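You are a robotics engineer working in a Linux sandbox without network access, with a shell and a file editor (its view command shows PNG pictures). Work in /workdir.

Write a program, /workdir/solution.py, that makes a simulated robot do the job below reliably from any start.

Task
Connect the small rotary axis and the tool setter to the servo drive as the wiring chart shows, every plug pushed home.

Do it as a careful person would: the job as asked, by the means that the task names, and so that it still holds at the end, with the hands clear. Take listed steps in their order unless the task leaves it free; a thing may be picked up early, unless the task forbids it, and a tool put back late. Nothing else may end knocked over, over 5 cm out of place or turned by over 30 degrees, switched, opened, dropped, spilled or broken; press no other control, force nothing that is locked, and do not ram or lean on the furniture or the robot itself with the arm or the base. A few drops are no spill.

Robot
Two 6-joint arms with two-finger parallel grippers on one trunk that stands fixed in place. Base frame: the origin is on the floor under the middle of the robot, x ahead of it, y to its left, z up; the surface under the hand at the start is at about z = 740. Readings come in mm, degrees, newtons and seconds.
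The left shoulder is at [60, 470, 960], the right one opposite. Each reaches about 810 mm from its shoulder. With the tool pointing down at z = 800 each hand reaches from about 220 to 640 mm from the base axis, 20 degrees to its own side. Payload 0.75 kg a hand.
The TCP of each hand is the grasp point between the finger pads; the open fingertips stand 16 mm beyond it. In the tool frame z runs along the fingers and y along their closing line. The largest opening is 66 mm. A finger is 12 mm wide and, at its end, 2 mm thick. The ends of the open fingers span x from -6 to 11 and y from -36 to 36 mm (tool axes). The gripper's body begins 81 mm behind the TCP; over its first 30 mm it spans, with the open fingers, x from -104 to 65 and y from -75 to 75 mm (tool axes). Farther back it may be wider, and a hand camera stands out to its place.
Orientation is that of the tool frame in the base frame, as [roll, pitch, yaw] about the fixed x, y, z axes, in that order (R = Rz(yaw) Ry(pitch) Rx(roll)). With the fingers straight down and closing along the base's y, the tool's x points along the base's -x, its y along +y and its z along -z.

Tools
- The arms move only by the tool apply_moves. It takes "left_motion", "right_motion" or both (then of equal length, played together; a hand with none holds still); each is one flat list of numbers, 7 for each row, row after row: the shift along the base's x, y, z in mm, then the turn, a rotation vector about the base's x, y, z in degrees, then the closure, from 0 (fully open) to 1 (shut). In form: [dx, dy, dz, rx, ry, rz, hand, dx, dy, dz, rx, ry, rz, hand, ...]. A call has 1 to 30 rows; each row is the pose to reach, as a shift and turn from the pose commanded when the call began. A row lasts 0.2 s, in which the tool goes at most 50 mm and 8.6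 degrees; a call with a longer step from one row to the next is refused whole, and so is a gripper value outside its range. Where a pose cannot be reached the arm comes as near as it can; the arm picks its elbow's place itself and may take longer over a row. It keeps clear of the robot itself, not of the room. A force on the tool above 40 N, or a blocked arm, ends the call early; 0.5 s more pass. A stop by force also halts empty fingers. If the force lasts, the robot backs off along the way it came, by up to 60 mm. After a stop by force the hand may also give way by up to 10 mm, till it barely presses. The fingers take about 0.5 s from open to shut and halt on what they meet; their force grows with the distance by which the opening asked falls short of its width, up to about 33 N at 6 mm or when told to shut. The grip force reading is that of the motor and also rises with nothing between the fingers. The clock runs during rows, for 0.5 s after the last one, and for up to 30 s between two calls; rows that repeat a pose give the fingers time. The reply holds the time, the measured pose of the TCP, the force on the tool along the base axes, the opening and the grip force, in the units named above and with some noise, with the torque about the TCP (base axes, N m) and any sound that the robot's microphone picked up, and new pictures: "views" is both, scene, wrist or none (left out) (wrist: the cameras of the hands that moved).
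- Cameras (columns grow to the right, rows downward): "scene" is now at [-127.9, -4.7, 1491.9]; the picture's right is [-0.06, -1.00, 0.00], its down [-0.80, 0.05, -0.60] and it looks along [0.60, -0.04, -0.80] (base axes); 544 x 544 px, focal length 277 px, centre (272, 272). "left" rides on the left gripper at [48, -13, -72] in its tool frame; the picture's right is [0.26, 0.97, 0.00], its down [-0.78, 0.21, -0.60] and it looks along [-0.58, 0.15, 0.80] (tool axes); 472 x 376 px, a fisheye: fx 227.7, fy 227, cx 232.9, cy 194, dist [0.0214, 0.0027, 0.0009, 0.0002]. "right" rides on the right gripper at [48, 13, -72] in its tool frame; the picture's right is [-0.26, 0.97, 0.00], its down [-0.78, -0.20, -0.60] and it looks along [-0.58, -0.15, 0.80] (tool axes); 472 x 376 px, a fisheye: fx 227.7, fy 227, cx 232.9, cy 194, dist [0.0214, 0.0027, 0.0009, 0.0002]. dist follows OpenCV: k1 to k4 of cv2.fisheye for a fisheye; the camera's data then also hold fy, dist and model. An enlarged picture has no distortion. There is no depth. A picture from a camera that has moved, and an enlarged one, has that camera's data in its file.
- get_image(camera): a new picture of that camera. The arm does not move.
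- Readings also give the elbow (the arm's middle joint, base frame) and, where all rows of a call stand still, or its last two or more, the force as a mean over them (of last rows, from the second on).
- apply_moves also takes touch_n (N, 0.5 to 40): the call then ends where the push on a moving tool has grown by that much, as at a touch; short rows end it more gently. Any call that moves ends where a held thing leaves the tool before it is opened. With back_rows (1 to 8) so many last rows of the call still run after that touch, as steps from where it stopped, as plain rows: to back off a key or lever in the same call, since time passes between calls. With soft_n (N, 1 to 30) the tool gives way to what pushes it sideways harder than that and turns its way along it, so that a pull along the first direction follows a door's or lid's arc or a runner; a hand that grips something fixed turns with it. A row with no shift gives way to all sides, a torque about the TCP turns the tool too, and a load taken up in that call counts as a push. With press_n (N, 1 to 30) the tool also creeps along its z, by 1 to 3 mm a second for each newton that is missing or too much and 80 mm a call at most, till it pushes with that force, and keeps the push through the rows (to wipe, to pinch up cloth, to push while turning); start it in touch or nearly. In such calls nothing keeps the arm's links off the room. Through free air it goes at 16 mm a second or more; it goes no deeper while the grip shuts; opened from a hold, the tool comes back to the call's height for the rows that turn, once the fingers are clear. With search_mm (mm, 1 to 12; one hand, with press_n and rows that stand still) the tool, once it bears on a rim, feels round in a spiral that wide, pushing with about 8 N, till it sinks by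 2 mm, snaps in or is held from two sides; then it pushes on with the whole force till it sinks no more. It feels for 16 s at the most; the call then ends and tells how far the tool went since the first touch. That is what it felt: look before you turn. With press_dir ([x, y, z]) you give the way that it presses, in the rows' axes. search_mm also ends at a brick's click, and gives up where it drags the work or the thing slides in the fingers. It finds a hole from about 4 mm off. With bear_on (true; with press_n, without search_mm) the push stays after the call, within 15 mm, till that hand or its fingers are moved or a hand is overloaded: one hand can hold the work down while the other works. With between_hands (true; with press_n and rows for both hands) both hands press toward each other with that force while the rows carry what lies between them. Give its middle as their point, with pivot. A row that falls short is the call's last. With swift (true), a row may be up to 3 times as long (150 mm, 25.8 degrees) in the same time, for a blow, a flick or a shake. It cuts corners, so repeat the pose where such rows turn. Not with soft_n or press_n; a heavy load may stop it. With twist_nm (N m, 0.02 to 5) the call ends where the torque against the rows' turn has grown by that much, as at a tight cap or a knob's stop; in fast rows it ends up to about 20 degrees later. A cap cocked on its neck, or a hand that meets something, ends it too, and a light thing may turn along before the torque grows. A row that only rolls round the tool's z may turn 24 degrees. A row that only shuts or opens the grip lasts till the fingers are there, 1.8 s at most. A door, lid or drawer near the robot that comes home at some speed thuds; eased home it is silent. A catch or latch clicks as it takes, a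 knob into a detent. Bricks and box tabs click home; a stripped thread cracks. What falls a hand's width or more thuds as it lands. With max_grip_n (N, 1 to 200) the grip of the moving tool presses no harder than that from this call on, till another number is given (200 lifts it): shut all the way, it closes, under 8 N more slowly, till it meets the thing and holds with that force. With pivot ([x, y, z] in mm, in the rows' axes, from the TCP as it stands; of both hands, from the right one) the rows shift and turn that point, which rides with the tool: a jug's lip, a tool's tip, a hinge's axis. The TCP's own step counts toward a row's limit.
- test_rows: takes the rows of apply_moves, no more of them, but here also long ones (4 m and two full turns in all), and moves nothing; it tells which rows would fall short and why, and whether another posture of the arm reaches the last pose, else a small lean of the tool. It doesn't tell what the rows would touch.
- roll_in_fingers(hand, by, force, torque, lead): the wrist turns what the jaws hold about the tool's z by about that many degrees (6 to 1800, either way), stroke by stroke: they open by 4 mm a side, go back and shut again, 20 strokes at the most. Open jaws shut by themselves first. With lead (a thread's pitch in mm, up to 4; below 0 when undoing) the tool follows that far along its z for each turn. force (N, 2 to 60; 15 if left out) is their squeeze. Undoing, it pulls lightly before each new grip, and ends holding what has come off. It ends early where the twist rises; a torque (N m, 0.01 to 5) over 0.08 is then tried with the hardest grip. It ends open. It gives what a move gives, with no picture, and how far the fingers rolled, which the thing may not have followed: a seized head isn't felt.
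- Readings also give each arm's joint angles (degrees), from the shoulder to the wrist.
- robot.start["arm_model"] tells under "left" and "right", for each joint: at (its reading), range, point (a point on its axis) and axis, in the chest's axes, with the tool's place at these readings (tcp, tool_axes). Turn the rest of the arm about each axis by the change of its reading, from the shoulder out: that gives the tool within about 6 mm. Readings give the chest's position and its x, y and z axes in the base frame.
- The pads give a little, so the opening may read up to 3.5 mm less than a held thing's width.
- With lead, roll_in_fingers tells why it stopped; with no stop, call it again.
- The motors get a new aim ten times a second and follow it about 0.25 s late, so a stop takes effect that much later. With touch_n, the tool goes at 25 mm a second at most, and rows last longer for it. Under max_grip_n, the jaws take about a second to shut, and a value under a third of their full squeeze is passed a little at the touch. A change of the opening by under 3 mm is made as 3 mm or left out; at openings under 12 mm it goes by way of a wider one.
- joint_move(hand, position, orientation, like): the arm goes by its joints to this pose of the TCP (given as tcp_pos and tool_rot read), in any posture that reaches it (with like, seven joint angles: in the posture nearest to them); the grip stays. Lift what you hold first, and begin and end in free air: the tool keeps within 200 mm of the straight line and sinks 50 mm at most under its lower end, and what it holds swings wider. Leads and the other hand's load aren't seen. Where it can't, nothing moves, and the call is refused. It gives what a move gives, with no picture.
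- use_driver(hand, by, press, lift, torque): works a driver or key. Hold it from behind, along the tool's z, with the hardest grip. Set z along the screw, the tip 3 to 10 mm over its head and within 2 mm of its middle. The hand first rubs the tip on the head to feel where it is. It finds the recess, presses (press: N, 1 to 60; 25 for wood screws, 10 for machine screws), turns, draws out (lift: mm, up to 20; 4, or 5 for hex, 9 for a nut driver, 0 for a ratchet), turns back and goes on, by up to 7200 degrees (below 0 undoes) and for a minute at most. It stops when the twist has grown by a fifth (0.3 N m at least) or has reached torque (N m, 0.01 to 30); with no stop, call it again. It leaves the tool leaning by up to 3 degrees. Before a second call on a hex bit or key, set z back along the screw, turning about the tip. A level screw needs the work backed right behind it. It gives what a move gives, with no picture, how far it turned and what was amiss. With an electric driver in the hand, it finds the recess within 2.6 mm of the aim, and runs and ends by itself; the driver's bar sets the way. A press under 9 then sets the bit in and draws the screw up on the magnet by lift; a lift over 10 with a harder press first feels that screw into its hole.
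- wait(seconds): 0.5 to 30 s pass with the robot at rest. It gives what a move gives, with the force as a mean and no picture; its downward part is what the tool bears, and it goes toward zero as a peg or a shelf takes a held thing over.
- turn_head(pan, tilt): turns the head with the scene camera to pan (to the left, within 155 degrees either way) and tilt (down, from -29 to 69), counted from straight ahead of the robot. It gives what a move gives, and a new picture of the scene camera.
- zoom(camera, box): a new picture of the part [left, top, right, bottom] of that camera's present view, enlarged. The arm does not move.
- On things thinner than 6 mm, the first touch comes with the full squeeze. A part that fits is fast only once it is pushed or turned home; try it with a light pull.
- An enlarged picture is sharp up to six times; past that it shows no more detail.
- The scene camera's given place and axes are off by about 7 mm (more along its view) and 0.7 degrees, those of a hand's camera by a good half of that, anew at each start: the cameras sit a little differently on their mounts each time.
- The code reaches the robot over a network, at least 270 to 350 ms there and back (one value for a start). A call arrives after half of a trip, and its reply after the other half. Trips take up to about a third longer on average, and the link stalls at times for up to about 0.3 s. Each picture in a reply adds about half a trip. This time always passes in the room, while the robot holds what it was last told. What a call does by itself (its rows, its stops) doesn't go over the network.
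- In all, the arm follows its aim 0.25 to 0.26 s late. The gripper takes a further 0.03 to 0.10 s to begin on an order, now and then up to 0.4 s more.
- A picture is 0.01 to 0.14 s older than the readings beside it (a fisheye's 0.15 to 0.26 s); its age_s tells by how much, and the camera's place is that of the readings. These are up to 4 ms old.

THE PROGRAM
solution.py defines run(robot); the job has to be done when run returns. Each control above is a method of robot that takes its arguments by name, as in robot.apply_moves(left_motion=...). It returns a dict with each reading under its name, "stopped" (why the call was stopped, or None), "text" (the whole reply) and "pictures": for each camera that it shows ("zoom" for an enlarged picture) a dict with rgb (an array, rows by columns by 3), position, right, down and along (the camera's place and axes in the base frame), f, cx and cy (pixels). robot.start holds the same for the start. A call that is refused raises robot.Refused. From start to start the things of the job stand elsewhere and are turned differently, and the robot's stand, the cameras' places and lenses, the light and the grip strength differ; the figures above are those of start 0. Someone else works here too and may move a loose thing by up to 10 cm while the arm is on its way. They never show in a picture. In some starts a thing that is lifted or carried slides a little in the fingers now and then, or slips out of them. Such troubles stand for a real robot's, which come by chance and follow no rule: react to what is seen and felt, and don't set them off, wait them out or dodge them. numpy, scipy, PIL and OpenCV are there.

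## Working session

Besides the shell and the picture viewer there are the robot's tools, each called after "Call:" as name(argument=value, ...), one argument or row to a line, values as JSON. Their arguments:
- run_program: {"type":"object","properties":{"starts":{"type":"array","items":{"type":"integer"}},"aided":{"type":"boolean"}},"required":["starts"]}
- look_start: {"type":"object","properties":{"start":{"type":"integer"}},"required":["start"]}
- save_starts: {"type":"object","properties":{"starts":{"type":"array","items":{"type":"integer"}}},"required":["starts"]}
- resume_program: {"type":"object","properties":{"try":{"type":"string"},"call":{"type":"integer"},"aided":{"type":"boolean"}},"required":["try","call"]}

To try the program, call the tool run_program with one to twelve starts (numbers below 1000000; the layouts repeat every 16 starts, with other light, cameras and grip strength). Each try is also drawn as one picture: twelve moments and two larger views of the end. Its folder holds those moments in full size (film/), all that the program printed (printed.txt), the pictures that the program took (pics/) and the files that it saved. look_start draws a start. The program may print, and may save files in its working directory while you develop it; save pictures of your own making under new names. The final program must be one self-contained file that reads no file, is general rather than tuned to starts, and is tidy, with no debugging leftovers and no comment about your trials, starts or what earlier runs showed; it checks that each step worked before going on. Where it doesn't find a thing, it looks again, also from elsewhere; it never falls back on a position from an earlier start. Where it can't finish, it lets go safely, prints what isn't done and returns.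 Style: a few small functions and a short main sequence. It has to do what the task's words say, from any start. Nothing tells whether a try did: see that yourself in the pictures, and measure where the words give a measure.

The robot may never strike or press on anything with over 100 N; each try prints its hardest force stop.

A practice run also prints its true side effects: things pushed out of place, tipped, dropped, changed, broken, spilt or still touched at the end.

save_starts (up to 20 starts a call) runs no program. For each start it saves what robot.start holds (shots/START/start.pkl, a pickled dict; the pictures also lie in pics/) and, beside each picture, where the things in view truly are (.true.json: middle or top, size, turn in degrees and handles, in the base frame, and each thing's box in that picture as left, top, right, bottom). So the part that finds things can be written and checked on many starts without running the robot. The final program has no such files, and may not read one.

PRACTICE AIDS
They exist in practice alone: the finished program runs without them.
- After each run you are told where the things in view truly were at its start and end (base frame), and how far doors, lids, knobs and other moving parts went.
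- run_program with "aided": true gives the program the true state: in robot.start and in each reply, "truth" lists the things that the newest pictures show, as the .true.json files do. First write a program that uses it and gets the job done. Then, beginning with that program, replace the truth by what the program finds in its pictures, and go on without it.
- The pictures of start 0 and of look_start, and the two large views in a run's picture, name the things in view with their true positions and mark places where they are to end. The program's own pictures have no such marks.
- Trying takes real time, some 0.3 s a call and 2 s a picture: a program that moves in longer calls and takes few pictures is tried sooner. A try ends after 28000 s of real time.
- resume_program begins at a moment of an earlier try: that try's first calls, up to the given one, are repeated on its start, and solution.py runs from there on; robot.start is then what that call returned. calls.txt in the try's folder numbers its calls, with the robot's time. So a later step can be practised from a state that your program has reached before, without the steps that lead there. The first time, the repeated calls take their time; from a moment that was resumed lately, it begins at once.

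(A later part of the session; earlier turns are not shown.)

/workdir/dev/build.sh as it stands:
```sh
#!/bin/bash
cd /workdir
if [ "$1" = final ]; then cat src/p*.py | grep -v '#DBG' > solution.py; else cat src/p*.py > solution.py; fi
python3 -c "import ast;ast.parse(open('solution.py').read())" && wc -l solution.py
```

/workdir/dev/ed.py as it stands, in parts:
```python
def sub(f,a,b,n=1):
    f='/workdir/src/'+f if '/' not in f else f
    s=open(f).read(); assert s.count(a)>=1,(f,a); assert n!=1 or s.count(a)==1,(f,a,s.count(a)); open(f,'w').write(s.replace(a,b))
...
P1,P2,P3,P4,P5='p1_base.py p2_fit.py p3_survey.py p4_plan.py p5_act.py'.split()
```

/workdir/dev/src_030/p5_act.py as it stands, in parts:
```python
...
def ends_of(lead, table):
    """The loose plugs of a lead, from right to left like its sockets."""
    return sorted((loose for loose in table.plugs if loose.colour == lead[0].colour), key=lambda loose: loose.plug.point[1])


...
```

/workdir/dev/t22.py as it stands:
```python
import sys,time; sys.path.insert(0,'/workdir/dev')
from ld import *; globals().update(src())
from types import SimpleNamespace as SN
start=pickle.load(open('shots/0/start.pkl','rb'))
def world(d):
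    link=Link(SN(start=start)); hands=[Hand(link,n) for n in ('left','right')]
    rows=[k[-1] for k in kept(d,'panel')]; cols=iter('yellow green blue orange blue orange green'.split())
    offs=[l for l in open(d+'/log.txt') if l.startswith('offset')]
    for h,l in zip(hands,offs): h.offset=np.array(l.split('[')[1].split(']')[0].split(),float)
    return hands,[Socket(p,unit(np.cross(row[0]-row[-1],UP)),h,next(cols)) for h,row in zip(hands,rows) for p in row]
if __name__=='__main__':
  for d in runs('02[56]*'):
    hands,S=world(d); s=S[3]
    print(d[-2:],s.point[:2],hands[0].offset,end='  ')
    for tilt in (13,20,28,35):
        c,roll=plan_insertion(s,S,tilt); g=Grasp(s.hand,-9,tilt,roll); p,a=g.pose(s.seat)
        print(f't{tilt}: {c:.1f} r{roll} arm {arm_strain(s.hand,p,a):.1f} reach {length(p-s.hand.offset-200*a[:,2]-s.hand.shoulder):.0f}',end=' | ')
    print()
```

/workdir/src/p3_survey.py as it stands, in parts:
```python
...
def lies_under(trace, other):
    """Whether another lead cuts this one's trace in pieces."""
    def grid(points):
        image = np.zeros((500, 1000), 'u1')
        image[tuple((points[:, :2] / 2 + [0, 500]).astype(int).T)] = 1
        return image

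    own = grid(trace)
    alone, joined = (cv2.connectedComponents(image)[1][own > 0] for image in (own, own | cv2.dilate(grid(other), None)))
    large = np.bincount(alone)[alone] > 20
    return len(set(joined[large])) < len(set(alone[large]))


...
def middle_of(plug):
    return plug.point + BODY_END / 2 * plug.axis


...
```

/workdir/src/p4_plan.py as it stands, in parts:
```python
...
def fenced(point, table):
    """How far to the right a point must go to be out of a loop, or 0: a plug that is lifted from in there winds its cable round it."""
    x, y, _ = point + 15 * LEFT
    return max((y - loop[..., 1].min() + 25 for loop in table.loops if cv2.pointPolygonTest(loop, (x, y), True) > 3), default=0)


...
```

```bash
cd /workdir; cat src/p5_act.py
```

```text
# ---------------------------------------------------------------- handling one plug

def see_plug(hand, colour, guess, within, box=CLOSE_UP):
    view = hand.look(box)
    plug = fit_plug(view, colour, guess, within)
    if plug is None:
        raise Setback(f'the {colour} plug is not where it was')
    return plug, view


def see_held_plug(hand, colour):
    """Checks that the last move went through, and looks how the plug now sits in the fingers."""
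    if hand.gap < 3:
        raise Setback(f'the {colour} plug slipped out of the fingers')
    plug, view = see_plug(hand, colour, hand.absolute(hand.held), 10)
    hand.held = hand.relative(plug)
    return plug, view


def travel(ways):
    """Carries held plugs: each hand goes its way, given as a shift and a turn."""
    link = next(iter(ways)).link
    link.move(ways, step=20)
    if link.reading['stopped'] or any(length(hand.force) > 20 for hand in ways):
        raise Setback('a plug was not carried freely: ' + (link.reading['stopped'] or 'its lead pulls'))


def reach_for(grasp, part):
    """Brings the open fingers over a part; the grasp counts as failed till something is gripped."""
    hand = grasp.hand
    hand.opening = grasp.opening
    position, axes = grasp.pose(part)
    hand.failed.append((position, axes))
    for way in ([-40, 0, 110], [-22, 0, 50]):
        hand.go(position + way, axes)
        if hand.link.reading['stopped'] or length(position + way - hand.position) > 50:
            raise Setback(f'the {hand.name} hand did not get there')


def descend(hand, position, axes):
    """Comes down between whatever lies beside the fingers; over the table, till they bear lightly on it."""
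    down = unit(across(axes[:, 2], np.cross(UP, axes[:, 1]) / length(axes[:2, 1])))
    for height in (20, 12):
        hand.go(position - height * down, axes)
    hand.go(position + 12 * on_table(position - 15 * UP) * down, axes, step=3, touch_n=12)


def shut(hand, least):
    """Shuts in two stages; on the table, a rolled hand sinks as its lower finger comes in."""
    sink = 12 * abs(hand.axes[2, 1]) * on_table(hand.position - 15 * UP)
    for opening in (hand.opening - 9, 0):
        hand.opening = opening
        hand.move(-sink * UP)
    if not least < hand.gap < 18:
        raise Setback(f'the {hand.name} hand did not get a grip')


def pick(grasp, socket, plug):
    """Steers the fingers round a socket's plug by the hand's camera and shuts them."""
    hand, colour = grasp.hand, socket.colour
    reach_for(grasp, plug)
    plug, _ = see_plug(hand, colour, plug, 35, WIDE)
    for slack in (1, 1, 1.3):
        position, axes = grasp.pose(plug)
        hand.go(position + [-12, 0, 30], axes)
        plug, _ = see_plug(hand, colour, plug, 10, WIDE)
        descend(hand, grasp.pose(plug)[0], axes)
        plug, _ = see_plug(hand, colour, plug, 10)
        miss = (grasp.pose(plug)[0] - hand.position) @ hand.axes
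        log('  miss', miss)  #DBG
        if (abs(miss + [0, 0, 2]) < np.array([4, 5, 5.5]) * slack).all():
            break
        hand.move([-10, 0, 75])
    else:
        raise Setback(f'the fingers did not get round the {colour} plug')
    point, axis = hand.relative(plug)
    hand.held = Part(point * [1, 0, 1], axis)
    shut(hand, 10)
    plug, view = see_held_plug(hand, colour)
    log('  gripped', hand.held.point + (PAD - hand.held.point) @ hand.held.axis * hand.held.axis, hand.held.axis * 100, hand.gap)  #DBG
    socket.buried = covered(view, plug)
    if socket.buried:
        raise Setback(f'another lead lies over the {colour} plug')
    hand.failed.pop()


def let_go(hand, way):
    hand.held = None
    hand.open_to(29)
    hand.move(way)


def see_cable(hand, colour, guess, within, sockets):
    view = hand.look(WIDE)
    cable = cable_near(trace_lead([view], colour, sockets), guess, within)
    log('  cable', f'#{view.number}', *((cable.point, yaw_of(cable.axis)) if cable else ())); keep('cable', view, cable or guess)  #DBG
    if cable is None or cable.axis @ guess.axis < 0.8:
        raise Setback(f'the {colour} cable is not where it was')
    return cable


def tow(loose, taker, sockets, table, hands):
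    """Pinches a plug's cable and draws the plug along the table to where a hand can take it better."""
    grasp, cable = plan_pinch(loose, sockets, table, hands)
    hand, (way, turn) = grasp.hand, plan_tow(loose, taker, grasp, cable, sockets, table)
    log('TOW', loose.colour, loose.plug.point, hand.name, 'at', cable.point, yaw_of(cable.axis), 'tilt', grasp.tilt, 'roll', grasp.roll, 'by', way, turn[2])  #DBG
    reach_for(grasp, cable)
    cable = see_cable(hand, loose.colour, cable, 30, sockets)
    position, axes = grasp.pose(cable)
    hand.go(position + [-12, 0, 30], axes)
    descend(hand, grasp.pose(see_cable(hand, loose.colour, cable, 12, sockets))[0], axes)
    shut(hand, 0.7)
    hand.move(way * [0.15, 0, 0] + 35 * UP, step=10)
    if hand.gap < 0.7:
        raise Setback(f'the {loose.colour} cable slipped out of the fingers')
    hand.failed.pop()
    hand.move(way * [0.15, 0.8, 0], step=5, touch_n=16)
    hand.move(way * [0.7, 0.2, 0], turn, step=5, touch_n=16)
    hand.move(-40 * UP, step=5, touch_n=12)
    let_go(hand, 100 * UP)


def aim(socket, sockets):
    """Checks how the plug sits in the fingers, and gives the hand's pose for it just before its socket."""
    hand = socket.hand
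    see_held_plug(hand, socket.colour)
    tilt, along = np.degrees(np.arcsin(hand.held.axis[2])), (PAD - hand.held.point) @ hand.held.axis
    if not (0 < tilt < 42 and -20 < along < 1):
        raise Setback(f'the {socket.colour} plug has moved too far in the fingers')
    axes = attitude(socket.axis, tilt, plan_insertion(socket, sockets, tilt)[1])
    log('  held', along, tilt, 'depth', (hand.held.point + along * hand.held.axis)[2], 'roll', plan_insertion(socket, sockets, tilt)[1], 'gap', hand.gap, hand.read('gripper_force'))  #DBG
    return socket.point - PIN_END * socket.axis - axes @ hand.held.point, axes


def lift_lead(lead, sockets):
    """Brings the ends of a lead before their sockets together, so that none swings free; the second one waits aside."""
    rises = {socket.hand: np.interp(socket.point[0] - socket.hand.position[0], (60, 160), (-35, 10)) * AHEAD + 95 * UP for socket in lead}
    travel({hand: (rise, np.zeros(3)) for hand, rise in rises.items()})
    ways = {}
    for socket, aside in zip(lead, (0, 290)):
        position, axes = aim(socket, sockets)
        position += (lead[0].point - socket.point) * LEFT + [-95, aside, 40]
        ways[socket.hand] = socket.hand.way_to(position, axes)
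    travel(ways)


def approach(socket, sockets):
    """Brings the held plug before its socket from above and behind, over the plugs that are in already."""
    position, axes = aim(socket, sockets)
    for distance, height in ((80, 40), (62, 14), (48, 3)):
        travel({socket.hand: socket.hand.way_to(position - distance * socket.axis + height * UP, axes)})


def line_up(socket):
    """Steers the pin to just before the hole, always moving forward so that the joints' play stays taken up. Gives the ring."""
    hand, ring, known = socket.hand, Part(socket.point, socket.axis), False
    for distance in (37, 28, 20, 12, 5):
        plug, view = see_held_plug(hand, socket.colour)
        seen = fit_ring(view, ring, plug_cover(view, plug), known and distance < 20)
        ring, known = seen or ring, known or seen is not None
        if not known and distance < 28:
            raise Setback(f'the socket for the {socket.colour} plug was not seen')
        upright = turn_between(ring.axis, socket.axis)   # the wrist is not quite turned as it reads
        turn = turn_between(plug.axis, ring.axis) if distance > 10 else np.eye(3)
        tip = hand.position + turn @ (plug.point + PIN_END * plug.axis - hand.position)
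        log('  tip-ring', upright @ (plug.point + PIN_END * plug.axis - ring.point), 'angle', np.degrees(upright @ plug.axis - socket.axis)[1:])  #DBG
        goal = hand.position + upright @ (ring.point - tip) - distance * socket.axis
        hand.move(goal - hand.position, turn_vector(turn), step=5)
    log('  final miss', goal - hand.position)  #DBG
    return ring if length(across(goal - hand.position, socket.axis)) < 3 else None


def push_home(socket, ring):
    """Feels the pin into the hole, then pushes harder, keeping the plug straight by the camera, till it clicks or stands firm deep in."""
    hand, firm = socket.hand, 0
    hand.link.clicked = False
    first, most = hand.position, 0  #DBG
    hand.move((0, 0, 0), press_n=10, press_dir=socket.axis.tolist(), search_mm=4)
    for step in range(26):
        plug, _ = see_held_plug(hand, socket.colour)
        pin, lever = plug.point + PIN_END * plug.axis - ring.point, PIN_END - (PAD - hand.held.point) @ hand.held.axis
        push = -hand.force @ socket.axis
        firm += push > 22 and pin @ ring.axis > 7
        log('  push', step, 'pin', pin, 'e', across(lever * plug.axis, ring.axis)[1:], 'lever', lever); most = max(most, -hand.force[0])  #DBG
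        if hand.link.clicked or firm > 3 or length(across(pin, ring.axis)) > 6 or lever < PIN_END - 1:
            break
        hand.move(hand.lead_for(np.clip(27 - push, -2, 2.5) * socket.axis) + 0.8 * across(lever * plug.axis, ring.axis))
    log('PUSH', socket.colour, hand.name, 'clicked', hand.link.clicked, 'steps', step, 'travel', (hand.position - first) @ socket.axis, 'most', most, 'pin', pin, 'lever', lever)  #DBG
    hand.relax()
    return hand.link.clicked or firm > 3


def back_off(socket):
    hand = socket.hand
    for way in (-25 * socket.axis, -50 * socket.axis + 50 * UP):
        hand.move(way, step=10)


def plug_in(socket, sockets):
    """Puts the held plug home and lets go of it."""
    hand = socket.hand
    for _ in range(3):
        approach(socket, sockets)
        ring = line_up(socket)
        if ring and push_home(socket, ring):
            socket.filled = True
            let_go(hand, -55 * hand.axes[:, 2] + 10 * UP)
            return inspect(socket)
        back_off(socket)
    raise Setback(f'the {socket.colour} plug did not go home')


def inspect(socket):
    """Looks from where the hand is whether the socket holds its plug, and whether that is home. Gives the plug."""
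    view = socket.hand.look(WIDE)
    plug = fit_plug(view, socket.colour, socket.seat, 20)
    socket.filled = plug is not None
    socket.home = socket.filled and distance_to_ring(view, plug) < SEATED + 2.5
    log('INSPECT', socket.colour, socket.hand.name, socket.home, plug and distance_to_ring(view, plug))  #DBG
    return plug


def check_socket(socket, sockets):
    """Has a close look at a socket in doubt; a plug that stands in it but is not home is drawn out and put in anew."""
    hand, grasp = socket.hand, Grasp(socket.hand, -9, TILT, plan_insertion(socket, sockets, TILT)[1])
    log('CHECK', socket.colour, hand.name)  #DBG
    position, axes = grasp.pose(socket.seat)
    hand.opening = 40
    for height in (45, 10):
        hand.go(position - 50 * axes[:, 2] + height * UP, axes)
    plug = inspect(socket)
    if socket.filled and not socket.home:
        socket.tries += 1
        pick(grasp, socket, plug)
        socket.filled = False
        back_off(socket)
        plug_in(socket, sockets)
    hand.park()


# ---------------------------------------------------------------- the job

def look_round(head, hands, sockets):
    """With the hands out of the way, notes which sockets are filled and gives pictures of the table."""
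    for hand in hands:
        hand.park()
    middle = np.mean([socket.point for socket in sockets], axis=0)
    views = [head.look(np.array([middle[0] - 140, middle[1] + y, TABLE_Z]), 220) for y in (-240, 30, 300)]
    for view in views: keep('table', view)  #DBG
    look_over_sockets(views, sockets)
    return views


def look_with_hands(hands):
    """Pictures of the table from above, for a plug that the scene camera does not show well."""
    views = []
    for hand in hands:
        for y in (400, 230, 60):
            hand.go(np.array([330, hand.side * y, TABLE_Z + 190]), attitude(AHEAD, -10))
            views.append(hand.look(WIDE))
            keep('table', views[-1])  #DBG
        hand.park()
    return views


def ends_of(lead, table):
    """The loose plugs of a lead, from right to left like its sockets."""
    return sorted((loose for loose in table.plugs if loose.colour == lead[0].colour), key=lambda loose: loose.plug.point[1])


def well_seen(lead, table):
    return sum(loose.score > 0.7 for loose in ends_of(lead, table)) == len(lead)


def hindrance(lead, sockets, table):
    """How much the lead, once it is in, would lie over the other loose plugs and narrow the room at the other sockets."""
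    right, left = lead[0].point, lead[-1].point
    points = [loose.plug.point for loose in table.plugs if loose.colour != lead[0].colour]
    covering = sum(max(1 - (right[0] - x) / 250, 0) * max(1 - max(right[1] - y, y - left[1], 0) / 80, 0) for x, y, _ in points)
    after = [replace(socket, filled=True) if socket in lead else socket for socket in sockets]
    narrowing = [plan_insertion(socket, after, TILT)[0] - plan_insertion(socket, sockets, TILT)[0] for socket in after if not socket.filled]
    return covering + sum(narrowing)


def next_lead(sockets, table):
    """Of the leads whose ends are found: one with a single loose end, else one that is fenced in, else one on top that hinders least."""
    def rank(lead):
        ends, others = ends_of(lead, table), [other[0].colour for other in leads if other is not lead]
        free = not any(fenced(middle_of(loose.plug), table) for loose in ends)
        under = sum(lies_under(table.traces[lead[0].colour], table.traces[colour]) for colour in others)
        return len(ends) < len(lead), len(lead), free, under, hindrance(lead, sockets, table)

    leads = open_leads(sockets)
    log('  rank', *[f'{lead[0].colour} {np.array(rank(lead))}' for lead in leads])  #DBG
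    return min(leads, key=rank)


def work_on(lead, sockets, table, hands):
    """Draws a plug that is awkward to take to a better place, or else plugs the lead in."""
    ends = ends_of(lead, table)
    if len(ends) != len(lead):
        raise Setback(f'an end of the {lead[0].colour} lead was not found')
    plans = [plan_grasp(loose, socket, sockets, table) for socket, loose in zip(lead, ends)]
    log('  cost', [round(float(cost), 1) for cost, _ in plans])  #DBG
    for socket, loose, (cost, grasp) in zip(lead, ends, plans):
        if socket.buried or cost > 3.5 + socket.tries:
            socket.buried = False
            return tow(loose, socket.hand, sockets, table, hands)
    for socket, loose, (_, grasp) in zip(lead, ends, plans):
        log('PLUG', loose.colour, loose.plug.point, grasp.hand.name, 'along', grasp.along, 'tilt', grasp.tilt, 'roll', grasp.roll)  #DBG
        pick(grasp, socket, loose.plug)
    lift_lead(lead, sockets)
    for socket in lead:
        plug_in(socket, sockets)
        socket.hand.park()


def open_leads(sockets):
    """The empty sockets that are still worth a try, lead by lead, each from right to left."""
    leads = [[socket for socket in sockets[::-1] if socket.colour == colour and not socket.filled] for colour in HUES]
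    return [lead for lead in leads if lead and max(socket.tries for socket in lead) < MOST_TRIES]


def in_doubt(sockets):
    return [socket for socket in sockets if socket.filled and not socket.home and socket.tries < MOST_TRIES]


def take_step(head, hands, sockets):
    """Settles the sockets in doubt and works on one lead. Tells whether there was anything left to do."""
    views = look_round(head, hands, sockets)
    for socket in in_doubt(sockets):
        check_socket(socket, sockets)
    if not open_leads(sockets):
        return bool(in_doubt(sockets))
    table = read_table(views, sockets, head.plugs)
    lead = next_lead(sockets, table)
    for socket in lead:
        socket.tries += 1
    if not well_seen(lead, table):
        table = table._replace(plugs=read_table(views + look_with_hands(hands), sockets, head.plugs).plugs)
    head.plugs = table.plugs
    work_on(lead, sockets, table, hands)
    return True


def free_hand(hand, sockets):
    """After a setback: lays down what the hand still holds, well before the sockets, and lifts it clear."""
    ahead = sockets[0].axis
    if hand.held and hand.gap > 3 and not on_table(hand.position):
        hand.move(-max(130 - (sockets[0].point - hand.position) @ ahead, 0) * ahead, step=10)
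        plug = hand.absolute(hand.held)
        axes = turn_between(plug.axis, unit(across(plug.axis, UP))) @ hand.axes
        position = np.append(plug.point[:2], TABLE_Z + BODY_RADIUS) - axes @ hand.held.point
        hand.go(position + 42 * UP, axes, step=20)
        descend(hand, position, axes)
    if hand.held or hand.position[2] < BOX_TOP + 30:
        let_go(hand, 100 * UP - 20 * ahead)


def find_sockets(head, hands):
    for aside in (0, 8, -25, 25):
        try:
            return survey(head, hands, aside)
        except Setback as setback:
            print(setback)
            log('SETBACK', setback)  #DBG
    return []


def run(robot):
    link = Link(robot)
    head, hands = Head(link), [Hand(link, 'left'), Hand(link, 'right')]
    sockets = find_sockets(head, hands)
    for _ in range(MOST_STEPS if sockets else 0):
        try:
            if not take_step(head, hands, sockets):
                break
        except (Setback, robot.Refused) as setback:
            print(setback)
            log('SETBACK', setback)  #DBG
            for hand in hands:
                free_hand(hand, sockets)
    for hand in hands:
        hand.park()
    left_over = [f'socket {k} from the left ({socket.colour})' for k, socket in enumerate(sockets, 1) if not socket.home]
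    print('Not done: ' + (', '.join(left_over) or 'nothing is plugged in') if left_over or not sockets else 'All seven plugs are home.')
_run = run  #DBG
def run(robot):  #DBG
    try: _run(robot)  #DBG
    except Exception: log('CRASH', traceback.format_exc()); print(traceback.format_exc())  #DBG
    finally: open('log.txt', 'w').write('\n'.join(LOG) + '\n'); pickle.dump(KEPT, open('out.pkl', 'wb'))  #DBG
```

```bash
cd /workdir; cat dev/t38.py; cat dev/ed.py; cat dev/ends.py | head -50; ls runs | tail -12
```

```text
# replays the rounds of a run through read_table / next_lead;  args: run:first-last
import sys,time; sys.path.insert(0,'/workdir/dev')
from t22 import *
from multiprocessing import Pool
def one(spec):
    r,n=spec.split(':'); a,b=map(int,(n+'-'+n).split('-')[:2]); d=runs(r.replace('_','_start'))[0]; hands,S=world(d); out=[]; earlier=[]
    K=[x for x in pickle.load(open(d+'/out.pkl','rb')) if x[0]=='table' and x[2][2]>1300]
    for n in range(a,min(b+1,len(K)//3)):
        V=[view(d,k,pos) for _,k,pos in K[3*n:3*n+3]]
        for s in S: s.filled=False
        look_over_sockets(V,S)
        if not open_leads(S): continue
        T=read_table(V,S,earlier); earlier=T.plugs; lead=next_lead(S,T)
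        out.append(f'{r}:{n} '+' '.join(f'{l.colour[0]}{l.score*100:.0f}' for l in sorted(T.plugs,key=lambda l:(l.colour,-l.plug.point[1])))+' '+NS['LOG'][-1][7:].replace('  ',' ').replace('. ',' ').replace('  ',' ')+' -> '+lead[0].colour)
    return '\n'.join(out)
if __name__=='__main__':
    print('\n'.join(Pool(2).map(one,sys.argv[1:],1)))
def sub(f,a,b,n=1):
    f='/workdir/src/'+f if '/' not in f else f
    s=open(f).read(); assert s.count(a)>=1,(f,a); assert n!=1 or s.count(a)==1,(f,a,s.count(a)); open(f,'w').write(s.replace(a,b))
def cut(f,a,b,new):
    f='/workdir/src/'+f if '/' not in f else f
    s=open(f).read(); i=s.index(a); j=s.index(b,i) if b else len(s); open(f,'w').write(s[:i]+new+s[j:])
P1,P2,P3,P4,P5='p1_base.py p2_fit.py p3_survey.py p4_plan.py p5_act.py'.split()
import sys; sys.path.insert(0,'/workdir/dev')
from ld import *; globals().update(src())
# top-down mosaics of the table from the three scene views; args: size, run:round ...
def mosaic(V,S0,w):
    xs=np.linspace(S0[0]+40,S0[0]-290,int(w*330/800)); ys=np.linspace(S0[1]+260,S0[1]-540,w)
    G=np.stack([*np.meshgrid(xs,ys,indexing='ij'),np.full((len(xs),w),748.)],-1)
    ims=[sample(v.rgb,v.project(G)) for v in V]; d=[abs(v.project(G)[...,0]-len(v.rgb)/2) for v in V]
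    return np.ascontiguousarray(np.take_along_axis(np.array(ims),np.argmin(d,0)[None,...,None],0)[0][...,::-1])
w=int(sys.argv[1]); out=[]
for spec in sys.argv[2:]:
    r,ns=spec.split(':'); d=runs(r.replace('_','_start'))[0]
    V=[k[1] for k in kept(d,'table') if k[1].position[2]>1300]; S0=[k[-1] for k in kept(d,'panel')][0][0]
    R=[V[i:i+3] for i in range(0,len(V),3)]
    for n in (range(len(R)) if ns=='all' else map(int,ns.split(','))):
        im=mosaic(R[n],S0,w); cv2.putText(im,f'{r} {n}',(4,im.shape[0]-6),0,0.6,(0,0,255),2); out.append(im)
sheet(out,min(len(out),1900//w))
028_start39
029_start39
030_start48
030_start50
030_start52
030_start53
030_start55
030_start57
030_start58
030_start59
030_start61
030_start63
```

```bash
cd /workdir; python3 - <<'E'
import sys; sys.path.insert(0,'dev')
from ed import *
sub(P3,"""    own = grid(trace)
    alone, joined = (cv2.connectedComponents(image)[1][own > 0] for image in (own, own | cv2.dilate(grid(other), None)))
""","""    own = grid(trace)
    bridges = cv2.dilate(grid(other), None) & cv2.dilate(own, None, iterations=4)
    alone, joined = (cv2.connectedComponents(image)[1][own > 0] for image in (own, own | bridges))
""")
E
dev/build.sh; time python3 dev/t38.py 030_48:0-4 030_52:0-4 030_53:0-4 030_55:0-4 030_57:0-4 030_58:0-3 030_63:0-4; python3 dev/ends.py 620 030_57:3 030_63:3,0 030_55:0 030_58:1 030_48:1
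```

```text
1225 solution.py
030_48:0 b93 b93 g91 g92 o93 o92 y90 yellow [0 1 1 0 0.3] green [0 2 1 0 2.2] blue [0 2 1 1 3.8] orange [0 2 1 0 0.5] -> yellow
030_48:1 b103 b103 g102 g101 o94 o102 y90 yellow [0 1 1 0 0.3] green [0 2 1 0 2.1] blue [0 2 1 1 3.2] orange [0 2 1 1 0.] -> yellow
030_48:2 b103 b103 g101 g101 o104 o102 green [0 2 1 0 1.3] blue [0 2 0 1 2.9] orange [0 2 1 0 0.] -> blue
030_48:3 b103 b103 g101 g102 o104 o102 green [0 2 1 0 1.3] blue [0 2 0 1 2.9] orange [0 2 1 0 0.] -> blue
030_48:4 b89 b103 g103 g103 o101 o101 green [0 2 1 0 1.9] blue [0 2 1 1 2.9] orange [0 2 1 1 0.1] -> green
030_52:0 b94 b93 g94 g92 o88 o89 y90 yellow [0 1 1 0 0.9] green [0 2 1 2 1.] blue [0 2 1 0 0.9] orange [0 2 1 0 1.1] -> yellow
030_52:1 b96 b103 g104 g102 o98 o99 green [0 2 1 1 0.3] blue [0 2 0 0 0.1] orange [0 2 1 0 0.3] -> blue
030_52:2 b77 b93 g104 g102 o98 o99 green [0 2 1 1 0.4] blue [0 2 0 0 0.1] orange [0 2 1 0 0.3] -> blue
030_52:3 b77 b103 g105 g101 green [0 2 1 0 0.3] blue [0 2 0 0 0.1] -> blue
030_52:4 b78 b103 blue [0 2 0 0 0] -> blue
030_53:0 b93 b93 g92 g91 o91 o94 y90 yellow [0 1 1 0 0.9] green [0 2 1 0 1.1] blue [0 2 1 0 0.8] orange [0 2 1 0 0.6] -> yellow
030_53:1 b94 b103 g102 g101 o101 o104 green [0 2 1 0 0.4] blue [0 2 0 0 0.1] orange [0 2 1 0 0.2] -> blue
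030_53:2 b90 b92 g103 g102 o101 o104 green [0 2 1 1 0.6] blue [0 2 0 0 0.1] orange [0 2 1 0 0.2] -> blue
030_53:3 b91 b102 g103 g102 green [0 2 1 1 0.5] blue [0 2 0 0 0.] -> blue
030_53:4 b89 b101 blue [0 2 1 0 0] -> blue
030_55:0 b92 b92 g93 g94 o93 o93 y88 yellow [0 1 1 0 0.3] green [0 2 1 0 1.3] blue [0 2 1 0 2.7] orange [0 2 1 1 0.7] -> yellow
030_55:1 b102 b102 g103 g104 y99 yellow [0 1 1 0 0.3] green [0 2 1 1 1.3] blue [0 2 1 0 0.7] -> yellow
030_55:2 g103 g104 y90 yellow [0 1 1 0 0.3] green [0 2 1 1 0.7] -> yellow
030_55:3 g91 g92 y91 yellow [0 1 1 0 0.] green [0 2 1 1 0.7] -> yellow
030_55:4 y93 yellow [0 1 1 0 0] -> yellow
030_57:0 b91 b94 g93 g93 o90 o91 y91 yellow [0 1 1 0 0.3] green [0 2 1 0 1.1] blue [0 2 1 1 1.3] orange [0 2 1 0 1.6] -> yellow
030_57:1 b101 b104 g104 g103 o100 o101 y92 yellow [0 1 1 0 0.2] green [0 2 1 0 1.1] blue [0 2 1 1 1.3] orange [0 2 1 0 1.4] -> yellow
030_57:2 b90 b93 g104 g103 o100 o101 y91 yellow [0 1 1 0 0.] green [0 2 1 0 1.2] blue [0 2 1 2 1.2] orange [0 2 1 0 1.2] -> yellow
030_57:3 b73 b103 g104 g103 o100 o101 green [0 2 1 1 0.5] blue [0 2 1 1 0.5] orange [0 2 1 0 0.9] -> orange
030_57:4 b71 b104 o100 o101 blue [0 2 1 0 0.] orange [0 2 1 0 0.1] -> blue
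030_58:0 b85 b91 g91 g93 o87 o86 y91 yellow [0 1 1 0 0.4] green [0 2 1 0 1.1] blue [0 2 1 1 0.9] orange [0 2 1 2 0.8] -> yellow
030_58:1 b102 b102 g101 g104 o97 o96 y90 yellow [0 1 1 0 0.4] green [0 2 1 0 0.8] blue [0 2 1 0 0.6] orange [0 2 1 2 0.4] -> yellow
030_58:2 b89 b101 g101 g103 o97 o96 green [0 2 1 0 0.2] blue [0 2 0 0 0.] orange [0 2 1 1 0.1] -> blue
030_58:3 b89 b101 g92 green [1 2 1 0 0.2] blue [0 2 0 0 0.1] -> blue
030_63:0 b93 b91 g92 g92 o85 o86 y82 yellow [0 1 1 1 0.6] green [0 2 1 1 1.3] blue [0 2 1 1 1.6] orange [0 2 1 0 1.8] -> yellow
030_63:1 b103 b101 g102 g102 o96 o96 y89 yellow [0 1 1 1 0.6] green [0 2 1 1 1.3] blue [0 2 1 1 1.6] orange [0 2 1 0 1.7] -> yellow
030_63:2 b103 b102 g102 g102 o96 o96 y91 yellow [0 1 1 1 0.6] green [0 2 1 2 1.3] blue [0 2 1 1 1.6] orange [0 2 1 0 1.5] -> yellow
030_63:3 b103 b101 g102 g101 o96 o96 green [0 2 1 1 0.3] blue [0 2 1 1 0.7] orange [0 2 1 0 0.8] -> orange
030_63:4 b92 b101 g101 g88 o96 o96 green [0 2 1 0 0.3] blue [0 2 1 1 0.8] orange [0 2 1 0 0.8] -> green
real	1m11.954s
user	1m44.943s
sys	0m6.029s
```

View /workdir/dev/a.png

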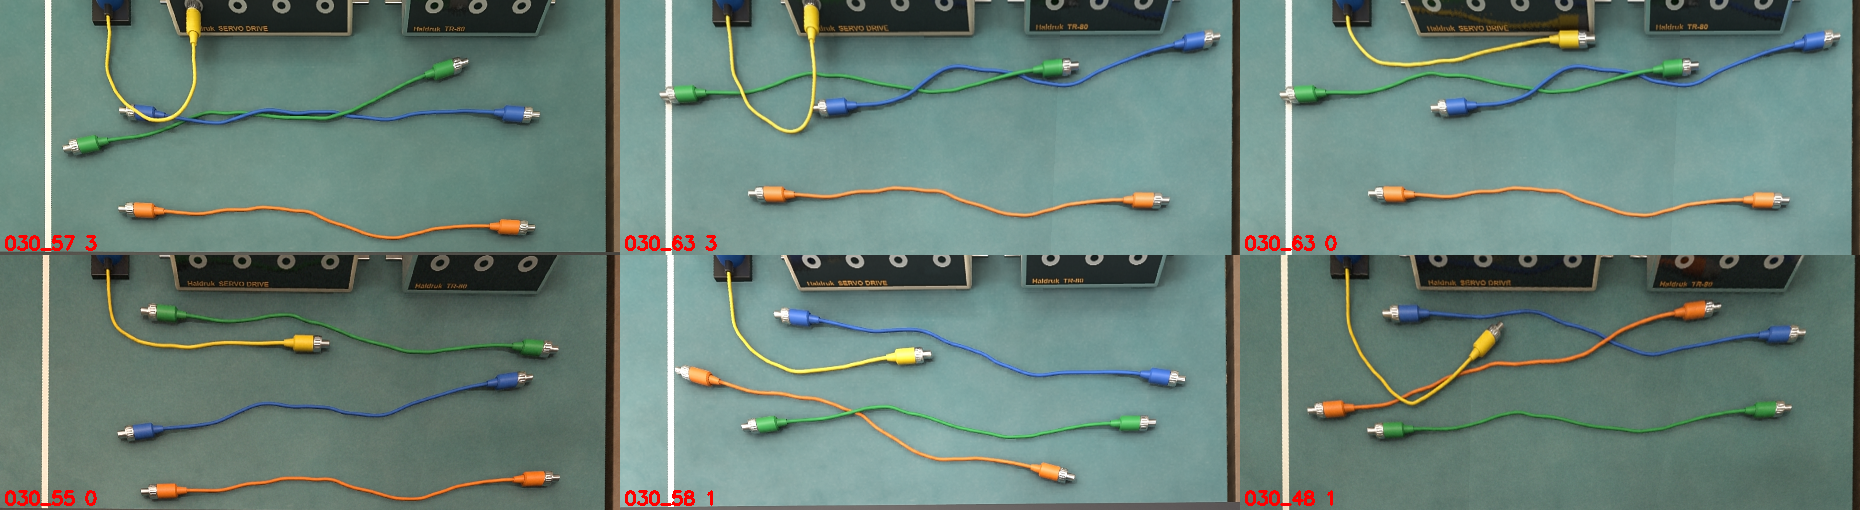

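```bash
cd /workdir; python3 - <<'E'
import sys; sys.path.insert(0,'dev')
from ed import *
sub(P5,"""        ends, others = ends_of(lead, table), [other[0].colour for other in leads if other is not lead]
        free = not any(fenced(middle_of(loose.plug), table) for loose in ends)
        under = sum(lies_under(table.traces[lead[0].colour], table.traces[colour]) for colour in others)
""","""        ends, own = ends_of(lead, table), table.traces[lead[0].colour]
        others = [table.traces[other[0].colour] for other in leads if other is not lead]
        free = not any(fenced(middle_of(loose.plug), table) for loose in ends)
        under = sum(lies_under(own, other) > lies_under(other, own) for other in others)
""")
E
dev/build.sh; cp -r src dev/src_031; python3 dev/t38.py 030_57:3 030_63:3 030_58:2 030_48:4
```

```text
1226 solution.py
030_57:3 b62 b93 g94 g93 o90 o91 green [0 2 1 0 0.5] blue [0 2 1 0 0.5] orange [0 2 1 0 0.9] -> green
030_63:3 b93 b91 g92 g91 o86 o86 green [0 2 1 0 0.3] blue [0 2 1 0 0.7] orange [0 2 1 0 0.8] -> green
030_58:2 b79 b91 g91 g93 o87 o86 green [0 2 1 0 0.2] blue [0 2 0 0 0.] orange [0 2 1 1 0.1] -> blue
030_48:4 b89 b93 g95 g92 o92 o91 green [0 2 1 0 1.9] blue [0 2 1 0 2.9] orange [0 2 1 0 0.1] -> orange
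```

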